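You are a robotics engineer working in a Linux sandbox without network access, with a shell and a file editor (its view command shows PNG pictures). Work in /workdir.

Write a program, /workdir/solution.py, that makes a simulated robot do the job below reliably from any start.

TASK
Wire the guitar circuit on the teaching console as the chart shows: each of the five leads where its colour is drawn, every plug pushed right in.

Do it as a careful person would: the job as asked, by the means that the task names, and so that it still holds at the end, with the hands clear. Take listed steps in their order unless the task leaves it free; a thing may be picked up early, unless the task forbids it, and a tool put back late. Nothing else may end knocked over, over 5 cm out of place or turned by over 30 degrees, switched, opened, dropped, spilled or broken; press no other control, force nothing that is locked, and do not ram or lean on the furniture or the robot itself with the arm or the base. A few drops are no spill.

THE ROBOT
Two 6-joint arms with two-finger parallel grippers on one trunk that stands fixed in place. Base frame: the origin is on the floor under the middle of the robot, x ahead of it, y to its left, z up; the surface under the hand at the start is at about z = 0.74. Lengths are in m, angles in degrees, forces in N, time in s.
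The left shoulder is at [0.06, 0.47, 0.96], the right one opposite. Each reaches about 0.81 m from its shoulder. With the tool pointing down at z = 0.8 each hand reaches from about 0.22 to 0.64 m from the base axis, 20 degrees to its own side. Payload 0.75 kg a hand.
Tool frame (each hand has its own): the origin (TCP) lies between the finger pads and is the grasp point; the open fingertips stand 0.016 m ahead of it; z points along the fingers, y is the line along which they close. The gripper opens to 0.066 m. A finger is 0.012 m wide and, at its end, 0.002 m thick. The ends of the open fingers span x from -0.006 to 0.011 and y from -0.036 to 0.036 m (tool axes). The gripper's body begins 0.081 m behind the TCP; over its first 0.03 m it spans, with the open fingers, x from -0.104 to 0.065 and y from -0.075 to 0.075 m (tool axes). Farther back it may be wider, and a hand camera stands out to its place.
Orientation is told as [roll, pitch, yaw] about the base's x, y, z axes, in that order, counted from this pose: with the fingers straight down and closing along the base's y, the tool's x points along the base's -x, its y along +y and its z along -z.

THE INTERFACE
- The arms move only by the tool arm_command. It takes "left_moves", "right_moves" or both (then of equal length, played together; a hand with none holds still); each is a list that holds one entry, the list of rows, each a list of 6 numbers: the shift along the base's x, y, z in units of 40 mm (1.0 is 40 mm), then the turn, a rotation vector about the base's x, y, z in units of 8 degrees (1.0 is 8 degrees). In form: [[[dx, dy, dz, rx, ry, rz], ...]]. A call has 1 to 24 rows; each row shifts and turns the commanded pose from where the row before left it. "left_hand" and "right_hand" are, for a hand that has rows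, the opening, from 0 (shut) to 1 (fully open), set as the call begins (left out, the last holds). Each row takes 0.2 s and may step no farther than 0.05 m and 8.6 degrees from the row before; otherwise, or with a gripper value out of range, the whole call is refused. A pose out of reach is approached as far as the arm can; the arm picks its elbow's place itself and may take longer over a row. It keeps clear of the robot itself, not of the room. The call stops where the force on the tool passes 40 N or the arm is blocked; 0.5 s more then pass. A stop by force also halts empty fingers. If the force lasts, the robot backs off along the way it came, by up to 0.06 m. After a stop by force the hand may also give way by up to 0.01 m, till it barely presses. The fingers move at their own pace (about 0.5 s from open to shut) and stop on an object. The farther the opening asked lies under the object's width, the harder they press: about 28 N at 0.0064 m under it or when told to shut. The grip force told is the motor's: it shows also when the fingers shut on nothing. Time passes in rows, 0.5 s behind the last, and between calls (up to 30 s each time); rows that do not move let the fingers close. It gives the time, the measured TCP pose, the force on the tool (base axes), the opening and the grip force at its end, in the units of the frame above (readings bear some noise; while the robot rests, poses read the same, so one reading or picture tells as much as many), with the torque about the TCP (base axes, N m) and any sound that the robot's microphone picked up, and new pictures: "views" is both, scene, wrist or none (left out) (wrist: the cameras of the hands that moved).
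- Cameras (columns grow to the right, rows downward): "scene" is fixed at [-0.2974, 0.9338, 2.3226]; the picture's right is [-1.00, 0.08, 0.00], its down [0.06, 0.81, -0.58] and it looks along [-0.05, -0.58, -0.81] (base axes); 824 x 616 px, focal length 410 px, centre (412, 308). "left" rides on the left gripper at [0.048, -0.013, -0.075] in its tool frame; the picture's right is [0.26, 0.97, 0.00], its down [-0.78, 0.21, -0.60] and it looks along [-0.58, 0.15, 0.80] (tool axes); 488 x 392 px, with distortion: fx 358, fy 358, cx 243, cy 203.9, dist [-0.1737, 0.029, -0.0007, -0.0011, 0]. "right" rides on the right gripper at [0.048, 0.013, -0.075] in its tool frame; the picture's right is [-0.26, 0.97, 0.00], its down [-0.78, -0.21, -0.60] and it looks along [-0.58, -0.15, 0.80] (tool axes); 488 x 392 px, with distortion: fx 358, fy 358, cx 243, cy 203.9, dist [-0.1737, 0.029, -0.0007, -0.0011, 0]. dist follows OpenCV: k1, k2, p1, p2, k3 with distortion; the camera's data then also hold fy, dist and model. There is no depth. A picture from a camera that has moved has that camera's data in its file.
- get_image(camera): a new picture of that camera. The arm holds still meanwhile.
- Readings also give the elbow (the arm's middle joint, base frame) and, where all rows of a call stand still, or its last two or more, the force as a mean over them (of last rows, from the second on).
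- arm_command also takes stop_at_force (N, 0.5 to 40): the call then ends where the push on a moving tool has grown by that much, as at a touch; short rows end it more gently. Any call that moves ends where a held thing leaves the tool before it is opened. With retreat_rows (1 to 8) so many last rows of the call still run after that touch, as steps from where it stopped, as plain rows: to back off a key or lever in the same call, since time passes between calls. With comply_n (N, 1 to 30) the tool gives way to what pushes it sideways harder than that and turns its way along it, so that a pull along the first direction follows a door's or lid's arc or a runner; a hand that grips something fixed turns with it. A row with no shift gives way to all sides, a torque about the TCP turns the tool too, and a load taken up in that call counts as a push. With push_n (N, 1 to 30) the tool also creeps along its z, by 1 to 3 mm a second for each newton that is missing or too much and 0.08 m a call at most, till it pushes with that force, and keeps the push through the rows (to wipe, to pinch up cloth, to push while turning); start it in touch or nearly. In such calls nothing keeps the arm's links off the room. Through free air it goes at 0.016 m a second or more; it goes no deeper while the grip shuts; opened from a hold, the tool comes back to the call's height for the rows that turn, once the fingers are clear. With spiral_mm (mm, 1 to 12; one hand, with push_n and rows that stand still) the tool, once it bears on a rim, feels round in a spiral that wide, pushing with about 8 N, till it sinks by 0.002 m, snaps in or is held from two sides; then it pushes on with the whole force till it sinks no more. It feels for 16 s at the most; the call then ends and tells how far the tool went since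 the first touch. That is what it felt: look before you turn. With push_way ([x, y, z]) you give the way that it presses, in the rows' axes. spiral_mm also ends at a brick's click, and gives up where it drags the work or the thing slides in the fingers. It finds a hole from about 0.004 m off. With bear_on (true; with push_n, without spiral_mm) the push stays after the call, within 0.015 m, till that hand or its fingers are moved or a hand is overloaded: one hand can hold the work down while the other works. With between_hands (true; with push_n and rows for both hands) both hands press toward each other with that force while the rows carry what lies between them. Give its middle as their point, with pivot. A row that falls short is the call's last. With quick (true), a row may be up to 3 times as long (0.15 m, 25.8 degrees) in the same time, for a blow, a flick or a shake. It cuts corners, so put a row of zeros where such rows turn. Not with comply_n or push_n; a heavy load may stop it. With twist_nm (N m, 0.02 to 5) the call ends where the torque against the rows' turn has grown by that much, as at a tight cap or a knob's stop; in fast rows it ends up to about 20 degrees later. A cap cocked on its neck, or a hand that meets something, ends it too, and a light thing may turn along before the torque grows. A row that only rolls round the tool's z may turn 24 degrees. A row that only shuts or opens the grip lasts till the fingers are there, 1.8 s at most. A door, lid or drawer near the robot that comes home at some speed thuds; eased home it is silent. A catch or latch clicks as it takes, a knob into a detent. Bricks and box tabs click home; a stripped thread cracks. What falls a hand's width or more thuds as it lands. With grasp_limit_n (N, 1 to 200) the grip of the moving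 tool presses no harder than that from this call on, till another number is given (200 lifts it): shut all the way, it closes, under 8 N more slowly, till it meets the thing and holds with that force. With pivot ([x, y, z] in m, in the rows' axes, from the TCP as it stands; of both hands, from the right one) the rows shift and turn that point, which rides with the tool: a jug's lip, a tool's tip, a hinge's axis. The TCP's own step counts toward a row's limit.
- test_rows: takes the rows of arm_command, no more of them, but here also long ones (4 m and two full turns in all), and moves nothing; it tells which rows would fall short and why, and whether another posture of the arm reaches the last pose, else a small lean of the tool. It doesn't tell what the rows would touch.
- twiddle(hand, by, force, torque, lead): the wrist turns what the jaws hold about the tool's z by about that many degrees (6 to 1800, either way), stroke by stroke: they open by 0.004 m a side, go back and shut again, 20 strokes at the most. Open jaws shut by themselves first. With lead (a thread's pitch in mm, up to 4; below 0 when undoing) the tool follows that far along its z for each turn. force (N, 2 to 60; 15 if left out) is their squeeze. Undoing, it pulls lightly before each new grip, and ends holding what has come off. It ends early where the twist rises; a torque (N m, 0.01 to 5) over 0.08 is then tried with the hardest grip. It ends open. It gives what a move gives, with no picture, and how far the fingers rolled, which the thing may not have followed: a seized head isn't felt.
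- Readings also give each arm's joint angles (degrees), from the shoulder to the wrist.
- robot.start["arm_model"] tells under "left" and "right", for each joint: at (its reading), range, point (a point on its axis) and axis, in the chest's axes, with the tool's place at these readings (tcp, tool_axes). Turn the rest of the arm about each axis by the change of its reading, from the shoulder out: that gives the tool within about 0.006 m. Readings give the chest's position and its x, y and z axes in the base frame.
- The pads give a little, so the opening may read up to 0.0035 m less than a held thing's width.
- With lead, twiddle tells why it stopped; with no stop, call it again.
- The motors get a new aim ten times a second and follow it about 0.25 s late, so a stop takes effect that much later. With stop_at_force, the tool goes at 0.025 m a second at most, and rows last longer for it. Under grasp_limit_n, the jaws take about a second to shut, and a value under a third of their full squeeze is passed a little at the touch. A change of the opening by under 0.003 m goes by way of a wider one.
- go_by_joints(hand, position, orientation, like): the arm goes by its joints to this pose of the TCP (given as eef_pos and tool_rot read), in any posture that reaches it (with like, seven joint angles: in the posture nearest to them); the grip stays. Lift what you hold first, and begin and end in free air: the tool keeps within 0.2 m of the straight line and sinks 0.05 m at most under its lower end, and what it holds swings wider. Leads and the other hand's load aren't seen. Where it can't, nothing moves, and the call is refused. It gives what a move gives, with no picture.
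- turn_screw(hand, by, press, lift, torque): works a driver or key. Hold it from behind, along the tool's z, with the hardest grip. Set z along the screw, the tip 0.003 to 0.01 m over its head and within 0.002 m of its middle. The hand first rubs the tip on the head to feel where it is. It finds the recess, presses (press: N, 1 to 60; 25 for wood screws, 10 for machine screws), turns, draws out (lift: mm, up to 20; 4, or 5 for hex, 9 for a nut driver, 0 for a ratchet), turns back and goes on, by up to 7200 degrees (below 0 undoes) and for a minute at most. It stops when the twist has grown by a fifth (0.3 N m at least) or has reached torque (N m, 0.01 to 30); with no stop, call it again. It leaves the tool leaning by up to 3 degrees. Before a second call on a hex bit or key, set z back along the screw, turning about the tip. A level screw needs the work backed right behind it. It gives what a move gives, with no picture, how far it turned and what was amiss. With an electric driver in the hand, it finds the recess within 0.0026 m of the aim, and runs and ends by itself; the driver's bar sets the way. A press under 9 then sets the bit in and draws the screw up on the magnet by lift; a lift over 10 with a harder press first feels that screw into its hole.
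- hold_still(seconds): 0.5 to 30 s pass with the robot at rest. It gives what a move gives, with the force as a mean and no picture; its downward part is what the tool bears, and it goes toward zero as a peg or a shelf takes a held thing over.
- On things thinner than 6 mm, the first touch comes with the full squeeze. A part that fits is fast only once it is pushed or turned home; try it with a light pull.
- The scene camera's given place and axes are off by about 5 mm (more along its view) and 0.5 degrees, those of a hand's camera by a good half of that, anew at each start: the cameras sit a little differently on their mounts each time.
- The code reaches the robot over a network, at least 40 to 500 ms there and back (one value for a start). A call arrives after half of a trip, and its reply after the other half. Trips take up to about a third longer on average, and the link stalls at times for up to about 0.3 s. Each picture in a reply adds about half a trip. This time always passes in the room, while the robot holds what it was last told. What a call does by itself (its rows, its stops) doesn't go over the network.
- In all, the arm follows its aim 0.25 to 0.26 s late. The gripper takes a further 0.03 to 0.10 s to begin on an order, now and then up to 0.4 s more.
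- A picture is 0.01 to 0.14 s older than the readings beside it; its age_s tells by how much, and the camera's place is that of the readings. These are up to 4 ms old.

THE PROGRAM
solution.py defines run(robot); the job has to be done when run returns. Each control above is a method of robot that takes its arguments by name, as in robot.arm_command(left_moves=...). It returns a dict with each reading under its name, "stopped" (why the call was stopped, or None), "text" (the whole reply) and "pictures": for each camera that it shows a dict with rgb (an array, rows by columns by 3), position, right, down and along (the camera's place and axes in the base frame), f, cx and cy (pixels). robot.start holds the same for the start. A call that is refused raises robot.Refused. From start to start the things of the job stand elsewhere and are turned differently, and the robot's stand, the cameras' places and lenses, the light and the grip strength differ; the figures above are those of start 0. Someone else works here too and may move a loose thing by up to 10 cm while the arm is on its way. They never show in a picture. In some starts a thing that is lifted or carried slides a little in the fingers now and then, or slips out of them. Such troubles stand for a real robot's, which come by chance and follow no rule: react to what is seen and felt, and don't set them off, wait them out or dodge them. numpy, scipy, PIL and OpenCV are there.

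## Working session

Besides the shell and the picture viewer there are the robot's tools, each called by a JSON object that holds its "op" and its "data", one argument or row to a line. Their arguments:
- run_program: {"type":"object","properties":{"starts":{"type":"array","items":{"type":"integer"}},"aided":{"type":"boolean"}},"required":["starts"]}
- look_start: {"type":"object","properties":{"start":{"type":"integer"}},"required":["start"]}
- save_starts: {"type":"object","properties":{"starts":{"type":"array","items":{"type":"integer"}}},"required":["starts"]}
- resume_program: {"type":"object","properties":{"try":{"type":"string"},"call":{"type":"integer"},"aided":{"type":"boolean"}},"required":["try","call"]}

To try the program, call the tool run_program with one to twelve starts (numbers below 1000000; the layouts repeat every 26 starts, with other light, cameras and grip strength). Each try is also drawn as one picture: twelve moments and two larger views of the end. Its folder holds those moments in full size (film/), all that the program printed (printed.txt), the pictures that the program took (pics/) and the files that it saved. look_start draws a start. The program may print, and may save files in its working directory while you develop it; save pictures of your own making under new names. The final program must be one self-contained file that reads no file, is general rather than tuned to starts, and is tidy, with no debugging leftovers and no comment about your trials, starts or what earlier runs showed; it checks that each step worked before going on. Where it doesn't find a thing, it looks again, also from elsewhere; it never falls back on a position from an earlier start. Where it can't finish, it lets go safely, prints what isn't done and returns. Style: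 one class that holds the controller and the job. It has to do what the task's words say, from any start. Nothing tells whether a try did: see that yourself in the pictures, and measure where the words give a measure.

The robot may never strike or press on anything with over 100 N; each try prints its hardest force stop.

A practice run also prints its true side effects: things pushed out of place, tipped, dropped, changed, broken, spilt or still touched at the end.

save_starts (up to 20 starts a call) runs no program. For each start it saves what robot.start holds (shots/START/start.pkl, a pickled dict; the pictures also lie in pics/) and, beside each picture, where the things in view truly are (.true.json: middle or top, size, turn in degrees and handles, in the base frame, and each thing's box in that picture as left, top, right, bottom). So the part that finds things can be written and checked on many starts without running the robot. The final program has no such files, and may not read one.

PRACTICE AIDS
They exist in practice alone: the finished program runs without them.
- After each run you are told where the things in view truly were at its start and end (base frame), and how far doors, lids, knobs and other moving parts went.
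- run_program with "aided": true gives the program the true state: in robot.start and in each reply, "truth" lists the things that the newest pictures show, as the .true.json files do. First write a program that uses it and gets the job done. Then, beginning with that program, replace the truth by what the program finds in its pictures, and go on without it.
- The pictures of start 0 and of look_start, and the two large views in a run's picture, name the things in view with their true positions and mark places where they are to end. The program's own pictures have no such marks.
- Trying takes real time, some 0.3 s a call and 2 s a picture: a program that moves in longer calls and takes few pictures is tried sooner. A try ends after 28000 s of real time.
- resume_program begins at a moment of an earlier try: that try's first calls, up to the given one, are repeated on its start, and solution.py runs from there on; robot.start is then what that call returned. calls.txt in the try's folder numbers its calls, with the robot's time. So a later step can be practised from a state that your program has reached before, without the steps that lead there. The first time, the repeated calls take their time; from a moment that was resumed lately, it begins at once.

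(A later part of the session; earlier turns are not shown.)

```bash
cd /workdir; cat src/n_job.py
```

```text
    def grip(self, arm, opening):
        """Set the fingers' opening with the arm at rest."""
        for _ in range(3):
            with suppress(Failed):
                return self.command(arm, [arm.aim], **{f"{arm.name}_hand": opening / FULL_OPENING})
        raise Failed(f"the {arm.name} fingers are blocked")

    def travel(self, arm, pos, rot, **options):
        """Take the raised hand to a pose, with the other hand out of its way."""
        for other in self.arms:
            if other is not arm and not other.parked:
                self.park(other)
        arm.parked = False
        self.move(arm, pos, rot, pace=0.04, **options)

    def park(self, arm):
        back = turn(-self.belief[3] * EZ)
        self.move(arm, back @ (PARKING * [1, arm.side, 1] - self.belief[:3]), back @ tool_axes(0, 10 * DEG),
                  pace=0.04)
        arm.parked = True

    def bring_tip(self, arm, tip, rot, **options):
        """Move the held plug so that it has these axes and its tip is at this place."""
        tool_rot = rot @ arm.plug.rot.T
        self.move(arm, tip - tool_rot @ tip_of(arm.plug), tool_rot, **options)

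    # ------------------------------------------------------------ looking

    def look_from(self, arm, x, y, z, heading, lean):
        """Take a picture from a lookout, or from as near to it as the arm reaches."""
        pos, rot = np.array([x, arm.side * y, z]), tool_axes(arm.side * heading * DEG, lean * DEG)
        stretch = self.stretch(arm, pos, rot)
        pos -= max(length(stretch) - 0.575, 0) * unit(stretch * [1, 1, 0])
        self.travel(arm, pos, rot, opening=FULL_OPENING, look=True)
        self.calibrate(arm)

    def find_face(self, arm):
        """Align the hand with the console, seeking that afresh if it is not where it is believed."""
        return (arm.located and self.align(arm)) or (self.locate(arm) and self.align(arm))

    def survey(self, arm, lookout):
        """Look over bench and sockets, and bring the lists of plugs up to date."""
        self.look_from(arm, *lookout)
        if self.find_face(arm):
            self.check_sockets(arm, self.chart, 0.004)
        elif not arm.located:
            return
        view = self.view(arm)
        maps = colour_maps(view)
        missing = Counter(2 * list(TINTS)) - Counter(plug.colour for plug in self.seated.values())
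        seen = loose_plugs(view, maps, list(missing))
        # A plug that was seen earlier counts for more than a faint sighting, and less than a clear one.
        older = [changed(plug, score=1.3) for plug in self.loose if not in_plain_sight(view, plug)]
        self.loose = []
        for plug in distinct(seen + older):
            if missing[plug.colour] > 0:
                missing[plug.colour] -= 1
                self.loose.append(plug)
        self.bench, arm.informed = (view, maps), True

    def check_sockets(self, arm, sockets, tolerance):
        """Note from the newest picture which sockets hold a plug; gives those where it is right in."""
        view = self.view(arm)
        view.hidden = view.fingers
        maps, sound = colour_maps(view), set()
        for socket in sockets:
            if not in_plain_sight(view, socketed_plug(None, socket)):
                continue
            plug = plug_in_socket(view, maps, self.chart[socket], socket)
            note("socket", socket, plug and float((SOCKETS[socket, 0] - BARREL_HALF - plug.pos[0]) * 1e3))
            if plug is None:
                self.seated.pop(socket, None)
                self.doubtful.discard(socket)
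            elif socket not in self.seated or plug.pos[0] < -BARREL_HALF - tolerance:
                self.seated[socket] = plug
                self.doubtful.add(socket)
            else:
                sound.add(socket)
        return sound

    def get_bearings(self):
        """Find the console with both hands, and read the chart."""
        self.find_face(self.arms[0])
        for lookout, arm in product([OVERVIEW] + BENCH_LOOKOUTS, self.arms):
            if lookout is OVERVIEW or not arm.located:
                self.survey(arm, lookout)
        if not all(arm.located for arm in self.arms):
            raise Failed("the console cannot be found")
        for lookout, arm in product(CHART_LOOKOUTS, self.arms[::-1]):
            self.look_from(arm, *lookout)
            self.chart = read_chart(self.view(arm)) or {}
            if self.chart:
                return
        raise Failed("the chart cannot be read")

    def search(self):
        """Look from more and more places till a plug that can be taken is seen."""
        for lookout, arm in product(BENCH_LOOKOUTS, sorted(self.arms, key=lambda arm: arm.parked)):
            self.survey(arm, lookout)
            if self.doubtful or self.plan():
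                return True
        return False

    # ------------------------------------------------------------ planning

    def stretch(self, arm, pos, rot):
        """The way from the shoulder to the wrist at a pose."""
        wrist = self.belief[:3] + turn(self.belief[3] * EZ) @ (pos - 0.2 * rot[:, 2])
        return wrist - arm.model.points[1]

    def strain(self, arm, pos, rot):
        """The cost of working at a pose: it grows as the arm stretches or the wrist straightens."""
        stretch = length(self.stretch(arm, pos, rot))
        if stretch > 0.59 or rot[1, 1] < np.cos(115 * DEG):
            return np.inf
        q, reached = self.joints_for(arm, pos, rot, WORK_POSTURE)
        bend = q[4] * np.cos(q[3]) / DEG
        if not reached or bend < 6 or np.abs(q[:, None] - arm.model.limits).min() < 6 * DEG:
            return np.inf
        return (max(stretch - 0.52, 0) / 0.055) ** 3 + (max(22 - bend, 0) / 12) ** 2

    def crowding(self, plug, grasp):
        """The cost of what the hand comes near as it lands over a plug and closes on it."""
        poses = [(0, grasp_pose(plug, grasp, OVER_BARREL)), (grasp.opening, grasp_pose(plug, grasp))]
        points = np.vstack([pos + hand_points(opening) @ rot.T for opening, (pos, rot) in poses])
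        over_console = (points[:, 0] > -0.003) & (np.abs(points[:, 1]) < CONSOLE_HALF + 0.005)
        if (over_console & (points[:, 2] < CONSOLE_TOP + np.where(points[:, 0] > 0.02, 0.025, 0.005))).any():
            return np.inf
        fixed = [gap_to_plug(points, other, TAIL_X - 0.012) for other in self.seated.values()
                 if length(other.pos - plug.pos) > 0.005]
        free = [gap_to_plug(points, other) for other in self.loose if other is not plug]
        return 4 * ramp(np.array(fixed), 0.012, 0.005).sum() + 0.6 * ramp(np.array(free), 0.01, 0.004).sum()

    def best_grasp(self, arm, plug, grasps):
        """Of these grasps the best for this hand to take a lying plug with, as a step with its cost."""
        best = Record(cost=np.inf)
        for cost, grasp in grasps:
            if cost < best.cost:
                cost += self.strain(arm, *grasp_pose(plug, grasp))
            if cost < best.cost:
                best = cheapest([best, Record(cost=cost + self.crowding(plug, grasp), grasp=grasp)])
        return changed(best, arm=arm, plug=plug)

    def best_roll(self, arm, socket, lean):
        """The best grasp with this hand and lean for plugging into a socket, with its cost."""
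        choices, plug = [], socketed_plug(None, socket)
        for roll in -arm.side * np.arange(0, 36, 7) * DEG:
            grasp = grasp_with(lean, roll=roll)
            pos, rot = grasp_pose(plug, grasp)
            cost = max(self.strain(arm, pos + shift, rot) for shift in (0, [-0.085, 0, CARRY_Z - SOCKET_Z]))
            cost += 0.3 * abs(roll) + 0.5 * (LEANS[0] - lean) + self.crowding(plug, grasp)
            choices.append(Record(cost=cost, arm=arm, grasp=grasp))
        return cheapest(choices)

    def best_hand(self, socket):
        return cheapest(self.best_roll(arm, socket, lean) for arm, lean in product(self.arms, LEANS))

    def plan(self):
        """The next step: which hand takes which plug how, into which socket or back to the bench."""
        ways, steps = list(product(self.arms, LEANS)), {}
        rolls = {socket: [self.best_roll(arm, socket, lean) for arm, lean in ways]
                 for socket in self.chart if socket not in self.seated}
        for number, plug in enumerate(self.loose):
            takes = [self.best_grasp(arm, plug, barrel_grasps(lean)) for arm, lean in ways]
            # A plug that keeps giving trouble is shifted to a better place every other time.
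            misses = self.misses[plug.colour]
            for socket in (socket for socket in rolls if self.chart[socket] == plug.colour):
                step = cheapest(changed(take, cost=take.cost + put.cost, roll=put.grasp.roll)
                                for take, put in zip(takes, rolls[socket]))
                if step.cost > RELAY_COST or misses % 3 == 2:
                    grasps = [(cost + 2 * (misses % 3 == 2 and not grasp.along), grasp)
                              for cost, grasp in shifting_grasps()]
                    relay = cheapest(self.best_grasp(arm, plug, grasps) for arm in self.arms)
                    if relay.cost + RELAY_COST < step.cost + 9 * (misses % 3 == 2):
                        step = changed(relay, cost=relay.cost + RELAY_COST, roll=None)
                if step.cost < np.inf:
                    steps[number, socket] = changed(step, socket=socket)
        efforts = {move: step.cost for move, step in steps.items()}
        return steps.get(best_order(self.loose, list(self.seated.values()), efforts))

    def free_place(self, arm, socket):
        """Where to lay the held plug so that it is easy to take on to its socket."""
        taker, held, (view, maps) = self.best_hand(socket), self.held(arm), self.bench
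        hand = relative(Record(pos=np.zeros(3), rot=np.eye(3)), arm.plug.pos, arm.plug.rot)
        best = Record(cost=np.inf, place=lying_plug(held.colour, *held.pos[:2], heading_of(held)))
        for heading, x, y in product(np.array([0, -35, 35, -75, 75]) * DEG, (-0.1, -0.125, -0.075, -0.15),
                                     np.arange(-0.24, 0.25, 0.015)):
            place = lying_plug(held.colour, x, y, heading)
            axis = points_along(place)
            around = np.vstack([axis + place.rot @ [0, side, up] for side in (-0.012, 0, 0.012) for up in (0, 0.02)])
            cost = 1.5 * abs(heading) + 3 * length(place.pos - held.pos)
            cost += 6 * sample(maps["besides", held.colour], project(view, around), outside=0.2).mean()
            cost += sum(2 * ramp(gap_to_plug(axis, other), 0.035, 0.012) for other in self.loose)
            cost += sum(ramp(abs(y - other.pos[1]), 0.03, 0.01) for other in self.seated.values())
            if cost < best.cost and length(turn_between(held.rot, place.rot)) < 120 * DEG:
                laying = placed(hand, place.pos, place.rot)
                cost += self.strain(arm, laying.pos, laying.rot)
                cost += min(self.strain(taker.arm, *grasp_pose(place, grasp_with(taker.grasp.lean))), 5)
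                best = cheapest([best, Record(cost=cost, place=place)])
        return best.place

    # ------------------------------------------------------------ picking up

    def pick(self, arm, plug, grasp):
        """Take a loose plug and lift it.

        The fingers come down shut and open only just over the plug, so that cables which pass
        there are parted and stay outside the grip.
        """
        self.loose = [other for other in self.loose if other is not plug]
        self.travel(arm, *grasp_pose(plug, changed(grasp, along=-0.006), 0.06), opening=0.04, look=True)
        self.align(arm)
        view = self.view(arm)
        maps = colour_maps(view)
        found = loose_plugs(view, maps, [plug.colour], plug.pos[:2], (0.02, 0.02))
        found = [each for each in found if each.rot[:, 0] @ plug.rot[:, 0] > np.cos(20 * DEG)]
        if not found:
            raise Failed(f"the {plug.colour} plug is no longer there")
        plug, cables = found[0], other_cables(view, maps, found[0])
        note("hover", vars(plug))
        landing = cheapest(Record(cost=cost + self.crowding(plug, landing), grasp=landing)
                           for cost, landing in landings(view, cables, plug, grasp)).grasp
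        covered = lies_under(view, cables, plug)
        note("landing", landing.along * 1e3, landing.aside * 1e3, covered)
        self.grip(arm, 0.001)
        self.move(arm, *grasp_pose(plug, landing, OVER_BARREL), pace=0.015)
        landing = changed(landing, aside=0.0)
        self.move(arm, *grasp_pose(plug, landing, OVER_BARREL), opening=grasp.opening, look=True)
        self.align(arm)
        view = self.view(arm)
        plug = lying_plug(plug.colour, *plug.pos[:2], heading_of(plug))
        plug = refound(view, colour_maps(view), plug, [0], 0.005, own_spread(plug.rot, (3, 1, 5), (3, 3, 1)))
        note("near", vars(plug))
        if plug.barrel < 0.3:
            raise Failed(f"the {plug.colour} plug is no longer there")
        self.move(arm, *grasp_pose(plug, landing, 0.004), pace=0.01)
        if abs(landing.along - grasp.along) > 0.004:
            self.move(arm, *grasp_pose(plug, landing, 0.001), pace=0.01)
        self.move(arm, *grasp_pose(plug, grasp), pace=0.008)
        note("grasp", self.pose(arm)[0] - grasp_pose(plug, grasp)[0])
        self.close_on(arm, plug, (0.001, 0.0105) if grasp.along else (0.0105, 0.014))
        self.lift(arm, 0.045 if covered else 0)

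    def close_on(self, arm, plug, widths):
        self.grip(arm, 0)
        if not widths[0] < arm.width < widths[1]:
            raise Failed(f"the fingers did not get a clean hold of the {plug.colour} plug")
        arm.plug = squared(relative(plug, *self.pose(arm)))

    def lift(self, arm, draw=0.0):
        """Raise the held plug, drawing it back from under the sockets and under cables first."""
        plug, (pos, rot) = self.held(arm), self.pose(arm)
        for share in (1, 0.7, 0.4, 0):
            shift = -share * draw * plug.rot[:, 0] * [1, 1, 0]
            shift[0] = min(shift[0], -0.055 - points_along(plug)[:, 0].max())
            if self.strain(arm, pos + shift + 0.006 * EZ, rot) < np.inf:
                break
        if length(shift) > 0.003:
            self.move(arm, pos + shift + 0.006 * EZ, rot, pace=0.012)
        self.move(arm, pos + shift + (CARRY_Z - plug.pos[2]) * EZ, rot, look=True, pace=0.015)

    def watch_plug(self, arm, reach=0.006):
        """Find how the plug sits between the fingers in the newest picture, and align the hand."""
        if arm.width < 0.009:
            raise Failed(f"the {arm.plug.colour} plug slipped out")
        view = self.view(arm)
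        maps = colour_maps(view)
        view.hidden = np.zeros_like(view.hidden)
        guess = placed(squared(arm.plug), *self.pose(arm))
        plug = refound(view, maps, guess, range(-12, 13, 3), reach, own_spread(guess.rot, (2, 4, 0.7), (3, 0.3, 2)))
        arm.plug = relative(plug, *self.pose(arm))
        ok = self.align(arm)
        note("held", vars(arm.plug), ok)
        along, _, up = (PAD - arm.plug.pos) @ arm.plug.rot
        if plug.barrel < 0.45 or plug.sleeve < 0.4 or not (-0.012 < along < 0.005 and abs(up) < 0.008):
            raise Failed(f"the {plug.colour} plug sits badly between the fingers")

    def lay_down(self, arm, place):
        self.bring_tip(arm, np.r_[tip_of(place)[:2], CARRY_Z], place.rot, pace=0.02)
        self.bring_tip(arm, tip_of(place) + 0.001 * EZ, place.rot, pace=0.015)
        self.let_go(arm)

    def let_go(self, arm):
        """Open the fingers a little and draw the hand away along them."""
        self.grip(arm, max(0.023, arm.width + 0.004))
        arm.plug = None
        pos, rot = self.pose(arm)
        self.move(arm, pos - (0.05 if pos[2] > SOCKET_Z else 0.07) * rot[:, 2], rot, look=True, pace=0.015)

    # ------------------------------------------------------------ plugging in

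    def approach(self, arm, hole, rot, stations):
        for gap, rise in stations:
            self.bring_tip(arm, hole + [-gap, 0, rise], rot, look=True, pace=0.01)
            self.watch_plug(arm)
            note("tip", tip_of(self.held(arm)) - hole, turn_between(rot, self.held(arm).rot))

    def enter(self, arm, hole, rot):
        """Creep the tip into a hole, steering all the way; tells the force read in free motion, or None."""
        forces, behind = [], 0
        for _ in range(25):
            tip = tip_of(self.held(arm))
            error = (tip - hole) * [0, 1, 1]
            if tip[0] > 0.007:
                return np.median(forces[-5:], axis=0)
            if behind > 0.005 or (tip[0] > -0.0015 and length(error) > 0.003):
                break
            step = np.interp(length(error), [0.0007, 0.002], [0.0015, 0.0006]) if tip[0] < 0.0025 else 0.002
            self.nudge(arm, step * EX - (0.7 if tip[0] < 0.002 else 0.4) * error)
            behind = max(behind + 0.8 * step - tip_of(self.held(arm))[0] + tip[0], 0) if tip[0] > -0.002 else 0
            forces.append(arm.force)
            note("enter", tip_of(self.held(arm)) - hole, turn_between(rot, self.held(arm).rot), behind * 1e3)
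        return None

    def push_home(self, arm, socket, rot, free):
        """Push the held plug in, giving way to side forces, till it goes no farther; then let it go."""
        snapped, still, lead = False, 0, arm.aim - arm.q
        outward = unit((forward(arm.model, arm.q)[0] - arm.model.points[1]) * [1, 1, 0])
        give = (np.diag([0.8, 0.8, 0.6]) - 0.68 * np.outer(outward, outward)) * MM
        for _ in range(50):
            plug = self.held(arm)
            shift = give @ ((arm.force - free) * [0, 1, 1])
            shift[0] = min(shift[0] + 0.002, 0.004) * ramp(length(arm.force), 35, 25)
            with suppress(Failed):
                self.nudge(arm, shift, 0.7 * turn_between(plug.rot, rot))
            snapped = snapped or "snap" in str(self.reply.get("heard"))
            note("push", tip_of(self.held(arm)) - SOCKETS[socket], turn_between(rot, self.held(arm).rot), snapped)
            still = still + 1 if (self.held(arm).pos - plug.pos)[0] < 0.0003 else 0
            if arm.width < 0.009 or still >= (1 if snapped else 10):
                break
        self.seated[socket] = changed(self.held(arm), pos=socketed_plug(None, socket).pos, rot=rot)
        self.doubtful.add(socket)
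        self.command(arm, [arm.q + lead])
        self.let_go(arm)
        self.align(arm)
        if not self.check_sockets(arm, [socket], 0.0015 if snapped else 0.001):
            raise Failed(f"the {self.chart[socket]} plug is not seen right in")
        self.doubtful.discard(socket)

    def plug_in(self, arm, socket, roll):
        hole, rot = SOCKETS[socket], turn(roll * EX)
        self.watch_plug(arm, 0.009)
        self.bring_tip(arm, np.r_[-0.055, hole[1], CARRY_Z], rot, pace=0.02)
        self.approach(arm, hole, rot, [(0.04, 0.012)])
        for aside in ((0, 0), (0, 0), (0, -1.5), (0, 1.5), (1.5, 0), (-1.5, 0)):
            aim = hole + np.r_[0, aside] * MM
            self.approach(arm, aim, rot, [(0.024, 0.004), (0.015, 0.001), (0.008, 0)])
            free = self.enter(arm, aim, rot)
            if free is not None:
                return self.push_home(arm, socket, rot, free)
            self.nudge(arm, -0.012 * EX)
        raise Failed(f"the {arm.plug.colour} plug does not find its socket")

    def inspect(self, socket):
        """Look closely at the plug in a socket, and push it home if it is not right in."""
        way = self.best_hand(socket)
        arm, grasp = way.arm, way.grasp
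        self.travel(arm, *grasp_pose(self.seated[socket], grasp, 0.05), opening=0.04, look=True)
        self.align(arm)
        if self.check_sockets(arm, [socket], 0.001):
            self.doubtful.discard(socket)
        elif socket in self.seated:
            plug = changed(self.seated[socket], rot=turn(grasp.roll * EX))
            self.move(arm, *grasp_pose(plug, grasp, 0.015), opening=0.024, look=True, pace=0.015)
            self.align(arm)
            for up in (0.005, 0):
                self.move(arm, *grasp_pose(plug, grasp, up), pace=0.01)
            free = arm.force
            self.close_on(arm, plug, (0.0105, 0.016))
            self.push_home(arm, socket, plug.rot, free)
        self.inspected.add(socket)

    # ------------------------------------------------------------ the job

    def take(self, step):
        """Carry out a planned step."""
        begun(self, step)
        self.inspected.clear()
        for arm in self.arms:
            arm.informed = False
        self.misses[step.plug.colour] += 1
        self.pick(step.arm, step.plug, step.grasp)
        if step.roll is None:
            self.lay_down(step.arm, self.free_place(step.arm, step.socket))
        else:
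            self.plug_in(step.arm, step.socket, step.roll)
            self.misses[step.plug.colour] = 0

    def recover(self):
        """After a failed step: put down what is held, and raise the hands."""
        for arm in self.arms:
            with suppress(Failed):
                if arm.plug and arm.width > 0.001 and tip_of(self.held(arm))[0] < 0.005:
                    socket = next(socket for socket, colour in self.chart.items()
                                  if colour == arm.plug.colour and socket not in self.seated)
                    self.lift(arm)
                    self.lay_down(arm, self.free_place(arm, socket))
            if arm.plug or self.pose(arm)[0][2] < CONSOLE_TOP:
                try:
                    self.let_go(arm)
                except Failed:
                    self.read(self.robot.arm_command(**{f"{arm.name}_moves": [[[-0.2, 0, 0.5, 0, 0, 0]] * 4]}))
                    arm.aim, arm.plug = arm.q, None

    def work(self):
        """Do what is needed next; tells whether anything is left that can be done."""
        unchecked = self.doubtful or (len(self.seated) == len(SOCKETS) and self.seated.keys() - self.inspected)
        if unchecked:
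            for socket in sorted(unchecked):
                self.inspect(socket)
            return True
        if len(self.seated) == len(SOCKETS):
            return False
        if not any(arm.informed for arm in self.arms):
            self.survey(min(self.arms, key=lambda arm: arm.parked), BENCH_LOOKOUTS[0])
        step = self.plan()
        for arm in self.arms:
            incomplete = len(self.loose) + len(self.seated) < len(SOCKETS)
            if not arm.informed and (incomplete or (step and step.arm is arm)):
                self.survey(arm, BENCH_LOOKOUTS[0])
                step = self.plan()
        if self.doubtful:
            return True
        if step is None:
            return self.search()
        self.take(step)
        return True

    def wire(self):
        """Do the whole job, and say what is not done."""
        try:
            self.get_bearings()
        except Failed as trouble:
            print(f"Not done: no lead is plugged in, as {trouble}.")
            return
        for _ in range(MOST_STEPS):
            try:
                if not self.work():
                    break
            except Failed as trouble:
                print(f"  {len(LOG)}: {trouble}")
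                self.recover()
        for arm in self.arms:
            with suppress(Failed):
                self.park(arm)
        for socket, colour in self.chart.items():
            if socket not in self.seated or socket in self.doubtful:
                print(f"Not done: the {colour} plug is not right in socket {socket + 1} from the left.")
```

```bash
cd /workdir; cat src/c_plugs.py src/e_plans.py
```

```text
# ---------------------------------------------------------------- the plugs

# Each lead's tint: the logarithms of red over green and blue over green, less those of the bench.
TINTS = {"red": (1.0, 0.12), "yellow": (0.09, -1.0), "blue": (-0.55, 0.8), "green": (-0.77, -0.37),
         "white": (-0.08, 0.2)}


def section(x, half_width, corner):
    """Points round a rounded square across a plug; the measures are in millimetres."""
    angles = (np.linspace(0, 90, 5) + np.arange(0, 360, 90)[:, None]).ravel() * DEG
    centres = np.repeat([[1, 1], [-1, 1], [-1, -1], [1, -1]], 5, axis=0) * (half_width - corner)
    return np.c_[np.full(20, x), centres + corner * np.c_[np.cos(angles), np.sin(angles)]] * MM


# A plug's convex parts from tail to tip.
CABLE, SLEEVE, BARREL, PIN = range(4)
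PLUG_PARTS = [np.vstack([section(*measures) for measures in part]) for part in (
    [(-33, 3.0, 3.0), (-24, 2.4, 2.4)],
    [(-24, 3.0, 3.0), (-14, 4.3, 4.3)],
    [(-14, 6.0, 2.3), (-13.5, 6.5, 2.8), (13.5, 6.5, 2.8), (14, 6.0, 2.3)],
    [(14, 3.2, 3.2), (41.9, 3.2, 3.2), (43.4, 2.2, 2.2), (44, 0.4, 0.4)])]
# Places along a plug where its cable shows the lead's colour, and where its pin does not.
ENDS = np.array([[-28, -32, -36], [28, 32, 36]]) * MM


def ramp(values, start, end):
    return np.clip((values - start) / (end - start), 0, 1).astype(np.float32)


def log_colours(rgb):
    """Red over green, blue over green and brightness, as logarithms."""
    red, green, blue = np.moveaxis(np.log(rgb + np.float32(6)), -1, 0)
    return np.stack([red - green, blue - green, (red + green + blue) / 3], -1)


def colour_maps(view):
    """How much each pixel looks like each lead, or black, judged against the bench."""
    rgb = blur(view.rgb.astype(np.float32), 0.7)
    pixels = np.stack(np.meshgrid(np.arange(4, rgb.shape[1], 8), np.arange(4, rgb.shape[0], 8)), -1)
    x, y, _ = np.moveaxis(on_level(view, pixels, 0), -1, 0)
    on_bench = (x < -0.005) & (x > -0.42) & (y > -0.28) & (y < 0.45) & ~view.hidden[4::8, 4::8]
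    bench = np.median(rgb[4::8, 4::8][on_bench if on_bench.sum() > 30 else ~view.hidden[4::8, 4::8]], axis=0)
    logs = log_colours(rgb) - log_colours(bench)
    maps = {"rgb": rgb, "black": ramp(rgb.max(-1) / bench.max(), 0.7, 0.22)}
    for colour, tint in TINTS.items():
        tint = np.float32(tint)
        share = logs[..., :2] @ tint / (tint @ tint)
        aside = length(logs[..., :2] - share[..., None] * tint)
        if colour == "white":
            maps[colour] = (ramp(share, 0.25, 0.75) * ramp(share, 2.4, 1.8) * ramp(aside, 0.16, 0.09)
                            * ramp(logs[..., 2], -0.7, -0.15))
        else:
            low, high = (0.55, 0.8) if colour == "blue" else (0.2, 0.7)
            maps[colour] = (ramp(share, low, high) * ramp(aside - 0.25 * share * length(tint), 0.2, 0.08)
                            * ramp(logs[..., 2], -2.0, -1.6))
            maps["black"] *= 1 - maps[colour]
    for colour in TINTS:
        maps["besides", colour] = np.max([maps[other] for other in TINTS if other != colour], axis=0)
    return maps


def plug_hulls(view, plug):
    """For each part of a plug: the points outside the console that outline it, and their pixels."""
    hulls = []
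    for part in PLUG_PARTS:
        points = plug.pos + part @ plug.rot.T
        points[:, 0] = np.minimum(points[:, 0], 0.001)
        pixels = project(view, points).astype(np.float32)
        order = cv2.convexHull(pixels, returnPoints=False)[:, 0]
        hulls.append((points[order], pixels[order]))
    return hulls


def plug_mask(view, plugs, margin, parts=slice(None)):
    """Pixels that the plugs, or some parts of them, cover, widened by a margin."""
    mask = np.zeros(view.rgb.shape[:2], np.uint8)
    for plug in plugs:
        if (plug.pos - view.pos) @ view.rot[:, 2] > 0.04:
            for _, pixels in plug_hulls(view, plug)[parts]:
                cv2.fillConvexPoly(mask, pixels.round().astype(np.int32), 1)
    return cv2.dilate(mask, disc(margin)) > 0


def plug_outline(view, plug):
    """The visible outline of sleeve, barrel and pin: points, outward normals and part numbers."""
    hulls = plug_hulls(view, plug)
    from_behind = (plug.pos - view.pos) @ plug.rot[:, 0] > 0
    points, normals, parts = [], [], []
    for part, count in ((SLEEVE, 28), (BARREL, 56), (PIN, 36)):
        corners, pixels = (np.vstack([each, each[:1]]) for each in hulls[part])
        sides = np.diff(pixels, axis=0)
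        way = np.r_[0, np.cumsum(length(sides))]
        stations = (np.arange(count) + 0.5) * way[-1] / count
        side = np.searchsorted(way, stations) - 1
        share = ((stations - way[side]) / length(sides[side]))[:, None]
        spots = pixels[side] + share * sides[side]
        visible = np.ones(count, bool)
        for other in {part - 1 if from_behind else part + 1, CABLE} & set(range(4)):
            visible &= [cv2.pointPolygonTest(hulls[other][1], tuple(spot), True) < -0.7 for spot in spots]
        points.append((corners[side] + share * (corners[side + 1] - corners[side]))[visible])
        normals.append((unit(sides[side])[:, ::-1] * [1, -1])[visible])
        parts += [part] * visible.sum()
    return np.vstack(points), np.vstack(normals), np.array(parts)


def outline_contrast(view, maps, plug, shifts=np.zeros((1, 2))):
    """How well barrel and sleeve stand out along the outline, for each shift of it in pixels."""
    points, normals, parts = plug_outline(view, plug)
    pixels = project(view, points) + shifts[:, None]
    step = normals * max(1.5, 0.0015 * view.focal[0] / length(plug.pos - view.pos))
    in_sight = sample((~view.hidden).astype(np.float32), pixels - step)
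    bare = 1 - sample(maps["besides", plug.colour], pixels - step)
    scores = []
    for part, image in ((BARREL, maps[plug.colour]), (SLEEVE, maps["black"])):
        own = parts == part
        contrast = (sample(image, pixels - step) - sample(image, pixels + step, outside=1)) * in_sight * bare
        scores.append(contrast[:, own].sum(1) / np.maximum(bare[:, own].sum(1), max(0.65 * own.sum(), 6)))
    return scores


def search_plug(view, maps, trials, reach):
    """The trial plug that fits best when shifted by up to reach, with that shift in pixels."""
    reach = reach * view.focal[0] / length(trials[0].pos - view.pos)
    shifts = np.array(list(product(np.linspace(-reach, reach, 15), repeat=2)))
    scores = np.array([np.dot([1, 0.7], outline_contrast(view, maps, trial, shifts)) for trial in trials])
    best, shift = np.unravel_index(scores.argmax(), scores.shape)
    return trials[best], shifts[shift]


def fit_plug(view, maps, guess, spread, start=None):
    """The plug moved onto its edges in the picture; spread tells how it may turn and shift."""
    start = start or guess
    twist = np.r_[turn_between(guess.rot, start.rot), start.pos - guess.pos]
    prior, in_sight = np.linalg.inv(spread), (~view.hidden).astype(np.float32)
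    scale = view.focal[0] * MM / length(guess.pos - view.pos)
    for reach in np.maximum(scale * np.array([2.5, 2, 1.5, 1, 0.7, 0.7]), 2):
        plug = moved(guess, twist, guess.pos)
        points, normals, parts = plug_outline(view, plug)
        pixels, slopes = pixel_jacobian(view, points, plug.pos)
        offsets, trust = np.zeros((2, len(points)))
        for part, name, least in ((BARREL, plug.colour, 0.1), (SLEEVE, "black", 0.1), (PIN, "rgb", 14)):
            own = parts == part
            if own.any():
                offsets[own], strength = nearest_edges(maps[name], pixels[own], normals[own], reach,
                                                       falling=part != PIN)
                trust[own] = ramp(strength, 0.5 * least, 1.5 * least)
        trust *= sample(in_sight, pixels + normals * offsets[:, None]) > 0.99
        rows, step = np.einsum("ni,nij->nj", normals, slopes), np.zeros(6)
        for _ in range(4):
            weights = trust / (1 + ((offsets - rows @ step) * 3 / reach) ** 2) / 1.2 ** 2
            information = rows.T * weights @ rows + prior
            step = np.linalg.solve(information, rows.T * weights @ offsets - prior @ twist)
        twist += step
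    plug = moved(guess, twist, guess.pos)
    plug.spread = np.linalg.inv(information)
    plug.barrel, plug.sleeve = (score[0] for score in outline_contrast(view, maps, plug))
    cable, pin = sample(maps[plug.colour], project(view, plug.pos + ENDS[..., None] * plug.rot[:, 0])).mean(1)
    plug.score = plug.barrel + plug.sleeve + 0.5 * (cable - pin)
    return plug


def own_spread(rot, degrees, millimetres):
    """Spread of a twist whose sizes are given about and along a thing's own axes."""
    axes = np.kron(np.eye(2), rot)
    return axes @ np.diag(np.r_[np.multiply(degrees, DEG), np.multiply(millimetres, MM)] ** 2) @ axes.T


def lying_plug(colour, x, y, heading):
    return Record(colour=colour, pos=np.array([x, y, PLUG_RADIUS]), rot=turn(heading * EZ))


def heading_of(plug):
    return np.arctan2(plug.rot[1, 0], plug.rot[0, 0])


def socketed_plug(colour, socket, roll=0.0, short=0.0):
    return Record(colour=colour, pos=SOCKETS[socket] - (BARREL_HALF + short) * EX, rot=turn(roll * EX))


def tip_of(plug):
    return plug.pos + TIP_X * plug.rot[:, 0]


def points_along(plug, start=TAIL_X, end=TIP_X):
    return plug.pos + np.outer(np.linspace(start, end, 12), plug.rot[:, 0])


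def loose_plugs(view, maps, colours=tuple(TINTS), around=(-0.22, 0), reach=(0.22, 0.55)):
    """The plugs that lie on the bench within reach of a place."""
    step = 0.0015
    points = grid(*(np.arange(middle - half, middle + half, step) for middle, half in zip(around, reach)),
                  PLUG_RADIUS)
    pixels = project(view, points)
    usable = (sample((~view.hidden).astype(np.float32), pixels) * (points[..., 0] < -0.004)
              * (length(points - view.pos) < min(0.62, 4.5 * view.pos[2])))
    found = []
    for colour in colours:
        tinted = sample(maps[colour], pixels)
        filled = blur(cv2.blur(tinted * usable.astype(np.float32), (9, 9)) - cv2.blur(tinted, (31, 31)), 2)
        peaks = np.argwhere((filled > 0.24) & (filled == ndimage.maximum_filter(filled, 13)))
        for row, col in sorted(peaks, key=lambda peak: -filled[tuple(peak)])[:12]:
            trials = [lying_plug(colour, *points[row, col, :2], heading * DEG) for heading in range(0, 360, 20)]
            plug, shift = search_plug(view, maps, trials, 0.008)
            place = on_level(view, project(view, plug.pos) + shift, PLUG_RADIUS)[:2]
            for heading in heading_of(plug) + np.array([0, np.pi]):
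                plug = lying_plug(colour, *place, heading)
                plug = fit_plug(view, maps, plug, own_spread(plug.rot, (3, 1, 15), (4, 4, 0.3)))
                if plug.barrel > 0.42 and plug.sleeve > 0.2:
                    found.append(plug)
    return distinct(found)


def distinct(plugs):
    """The plugs, best seen first, less those that are only a second sighting of another."""
    kept = []
    for plug in sorted(plugs, key=lambda plug: -plug.score):
        if all(length(plug.pos - other.pos) > (0.017 if other.colour == plug.colour else 0.008)
               for other in kept):
            kept.append(plug)
    return kept


def refound(view, maps, plug, pitches, reach, spread):
    """A plug that has shifted by up to reach or pitched by one of these degrees, found again."""
    trials = [moved(plug, np.r_[plug.rot[:, 1] * pitch * DEG, 0, 0, 0], plug.pos) for pitch in pitches]
    start, shift = search_plug(view, maps, trials, reach)
    slopes = pixel_jacobian(view, plug.pos[None], plug.pos)[1][0, :, 3:]
    gain = spread[3:, 3:] @ slopes.T @ np.linalg.inv(slopes @ spread[3:, 3:] @ slopes.T + np.eye(2))
    start.pos = start.pos + gain @ shift
    return fit_plug(view, maps, start, spread)


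def plug_in_socket(view, maps, colour, socket):
    """The plug of this colour that sticks in a socket, however far; None if there is none."""
    trials = [socketed_plug(colour, socket, roll * DEG, short * MM)
              for roll in (-30, 0, 30) for short in range(0, 25, 2)]
    start = max(trials, key=lambda trial: np.dot([1, 0.7], outline_contrast(view, maps, trial))[0])
    plug = fit_plug(view, maps, start, own_spread(start.rot, (10, 1.5, 1), (3, 0.7, 0.7)))
    return plug if plug.barrel > 0.4 and plug.sleeve > 0.2 else None


def in_plain_sight(view, plug):
    pixels = project(view, points_along(plug, TAIL_X, BARREL_HALF))
    return sample((~view.hidden).astype(np.float32), pixels).min() > 0.99 and length(plug.pos - view.pos) < 0.55


def other_cables(view, maps, plug):
    """How much each pixel looks like a lead, this plug itself left out."""
    tail = changed(plug, pos=plug.pos - 0.012 * plug.rot[:, 0])
    own = {"white": plug_mask(view, [plug], 3, slice(PIN, None)), plug.colour: plug_mask(view, [plug, tail], 6)}
    return np.max([np.where(own.get(colour, False), 0, maps[colour]) for colour in TINTS], axis=0)


# ---------------------------------------------------------------- grasps and their order

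def cheapest(choices):
    return min(choices, key=lambda choice: choice.cost)


def tool_axes(heading, lean, roll=0.0):
    """Tool axes with the fingers leaning forward along a heading, rolled about that heading."""
    return turn(heading * EZ) @ turn(roll * EX) @ turn(-lean * EY) @ TOOL_DOWN


def grasp_with(lean, skew=0.0, roll=0.0, along=0.0):
    """A way to hold a plug: the fingers' lean, their turn against it, and their place along it."""
    return Record(lean=lean, skew=skew, roll=roll, along=along, aside=0.0,
                  opening=GRASP_OPENING + 0.014 * abs(np.sin(skew)))


def barrel_grasps(lean):
    """Grasps with which a plug can be plugged in, each with its cost."""
    return [(abs(skew) / 20, grasp_with(lean, skew * DEG)) for skew in (0, -15, 15, -30, 30)]


def shifting_grasps():
    """Grasps of barrel, sleeve, cable or pin with which a plug can be laid elsewhere, with their costs."""
    ways = [(lean, skew) for lean in (*LEANS[::2], 0) for skew in (0, -30, 30)] + [(0, 150), (0, 180), (0, 210)]
    return [(cost + 0.8 * (not lean) + abs(skew) / 100, grasp_with(lean, skew * DEG, along=along * MM))
            for cost, along in ((0, 0), (0.3, -19), (0.6, -32), (0.8, 28)) for lean, skew in ways]


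def grasp_pose(plug, grasp, up=0.0):
    """The tool's pose for taking a plug, or the pose so much higher on the way to it."""
    rot, upright = tool_axes(heading_of(plug) + grasp.skew, grasp.lean, grasp.roll), tool_axes(0, grasp.lean)
    height = 0.001 - PLUG_RADIUS - (FINGER[1:4] @ upright[2]).min()
    offset = [-0.0016 - PAD @ upright[0] - up * np.tan(grasp.lean), grasp.aside, height + up]
    return plug.pos + grasp.along * plug.rot[:, 0] + rot @ upright.T @ offset, rot


def landings(view, cables, plug, grasp):
    """Places over a plug where the shut fingers might come down, with how badly cables hinder that."""
    def hindrance(landing, ups, sides):
        ends = np.vstack([np.linspace(FINGER[1], FINGER[2], 5) + side * EY for side in sides])
        points = [pos + ends @ rot.T for pos, rot in (grasp_pose(plug, landing, up) for up in ups)]
        return sample(cables, project(view, np.array(points))).mean()

    wide = grasp.opening / 2 + 0.001
    for along in {grasp.along, *np.arange(-36, 31, 6) * MM}:
        landing, slide = changed(grasp, along=along), grasp.along - along
        cost = 1.5 * hindrance(landing, (0.002, 0.007, 0.012), (-wide, wide)) + max(6 * slide, -12 * slide)
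        for aside in np.array([0, -5, 5, -9, 9]) * MM:
            landing = changed(landing, aside=aside)
            yield cost + 12 * abs(aside) + 3 * hindrance(landing, np.linspace(0.012, 0.036, 5), (-MM, MM)), landing


def lies_under(view, cables, plug):
    """Whether a cable may be lying across a plug."""
    above = points_along(plug) + np.array([0.005, 0.015, 0.03])[:, None, None] * EZ
    return sample(cables, project(view, above)).mean() > 0.04


def squared(plug):
    """A plug, given in the tool frame, as the flat pads hold it: in the middle and square to them."""
    along = unit(plug.rot[:, 0] * [1, 0, 1])
    across = EY * np.sign(plug.rot[1, 1])
    return Record(colour=plug.colour, pos=plug.pos * [1, 0, 1], rot=np.c_[along, across, np.cross(along, across)])


@lru_cache
def hand_points(opening):
    """Points along the edges of the fingers and the gripper's body, in the tool frame."""
    fingers = np.vstack([np.minimum(corners * [1, side, 1], [1, opening / 2 + 0.042, 1]) * [1, side, 1]
                         for side, corners in zip((1, -1), finger_outlines(opening))]).reshape(2, -1, 3)
    body = np.array([[-104, -75, -81], [-104, 75, -81], [65, 75, -81], [65, -75, -81]]) * MM
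    return np.vstack([np.linspace(corners, np.roll(corners, -1, 0), 12).reshape(-1, 3)
                      for corners in (*fingers, body)])


def gap_to_plug(points, plug, tail=TAIL_X):
    """The least distance of the points from a plug's axis."""
    local = (points - plug.pos) @ plug.rot
    local[:, 0] -= np.clip(local[:, 0], tail, TIP_X)
    return length(local).min()


def cable_between(first, second):
    """About where a lead's cable runs, seen from above, given its two plugs."""
    share = np.linspace(0, 1, 80)[:, None]
    weights = np.hstack([(1 - share) ** 3, 3 * share * (1 - share) ** 2, 3 * share ** 2 * (1 - share), share ** 3])
    for handle in np.arange(0.03, 0.35, 0.01):
        curve = weights @ [(plug.pos + (TAIL_X - reach) * plug.rot[:, 0])[:2]
                           for plug, reach in ((first, 0), (first, handle), (second, handle), (second, 0))]
        if length(np.diff(curve, axis=0)).sum() > CABLE_LENGTH:
            break
    return curve


def covering(ends, plug):
    """How much the cable of the lead with these ends is in the way of grasping a plug, from 0 to 1."""
    if len(ends) < 2:
        return 0.0
    curve = cable_between(*ends)[12 * (plug is ends[0]):80 - 12 * (plug is ends[1])]
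    return float(ramp(length(curve - plug.pos[:2]).min(), 0.04, 0.01))


def tangling(plug, partner, socket, other_socket):
    """The harm in taking a lead's first plug to a socket: crossing the other twists the lead, and
    closing in on the other drags that along."""
    side = np.sign(partner.pos[1] - plug.pos[1])
    crossing = side * (SOCKETS[other_socket] - SOCKETS[socket])[1] < 0
    return 2.0 * crossing + 1.5 * float(ramp(side * (SOCKETS[socket] - plug.pos)[1], 0.005, 0.045))


def best_order(loose, seated, efforts):
    """The move to make first so that few cables come to lie over plugs that are still to be taken.

    A move is a loose plug's number and a socket; efforts tells what each costs by itself.
    Plugs far out to the side go early, before other cables can sweep them off the bench.
    """
    @lru_cache(None)
    def covered(colour, moves):
        sockets = dict(moves)
        ends = [socketed_plug(colour, sockets[i]) if i in sockets else plug
                for i, plug in enumerate(loose) if plug.colour == colour]
        ends += [plug for plug in seated if plug.colour == colour]
        return np.array([covering(ends, plug) for plug in loose])

    @lru_cache(None)
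    def rest(done):
        cover = sum(covered(colour, moves) for colour, moves in zip(TINTS, done)).tolist()
        choices = []
        for lead, moves in enumerate(done):
            for move in options[lead]:
                if all(move[0] != number and move[1] != socket for number, socket in moves):
                    after = (*done[:lead], tuple(sorted(moves + (move,))), *done[lead + 1:])
                    cost = efforts[move] + cover[move[0]] + exposed[move[0]] * sum(map(len, done))
                    choices.append((cost + (not moves) * as_first.get(move, 0) + 0.98 * rest(after)[0], move))
        return min(choices, default=(0, None))

    exposed = [0.3 * float(ramp(abs(plug.pos[1]), 0.22, 0.28)) for plug in loose]
    options = [[move for move in efforts if loose[move[0]].colour == colour] for colour in TINTS]
    as_first = {(number, socket): tangling(loose[number], loose[partner], socket, other)
                for moves in options for (number, socket), (partner, other) in product(moves, moves)
                if number != partner and socket != other}
    return rest(((),) * len(TINTS))[1]
```

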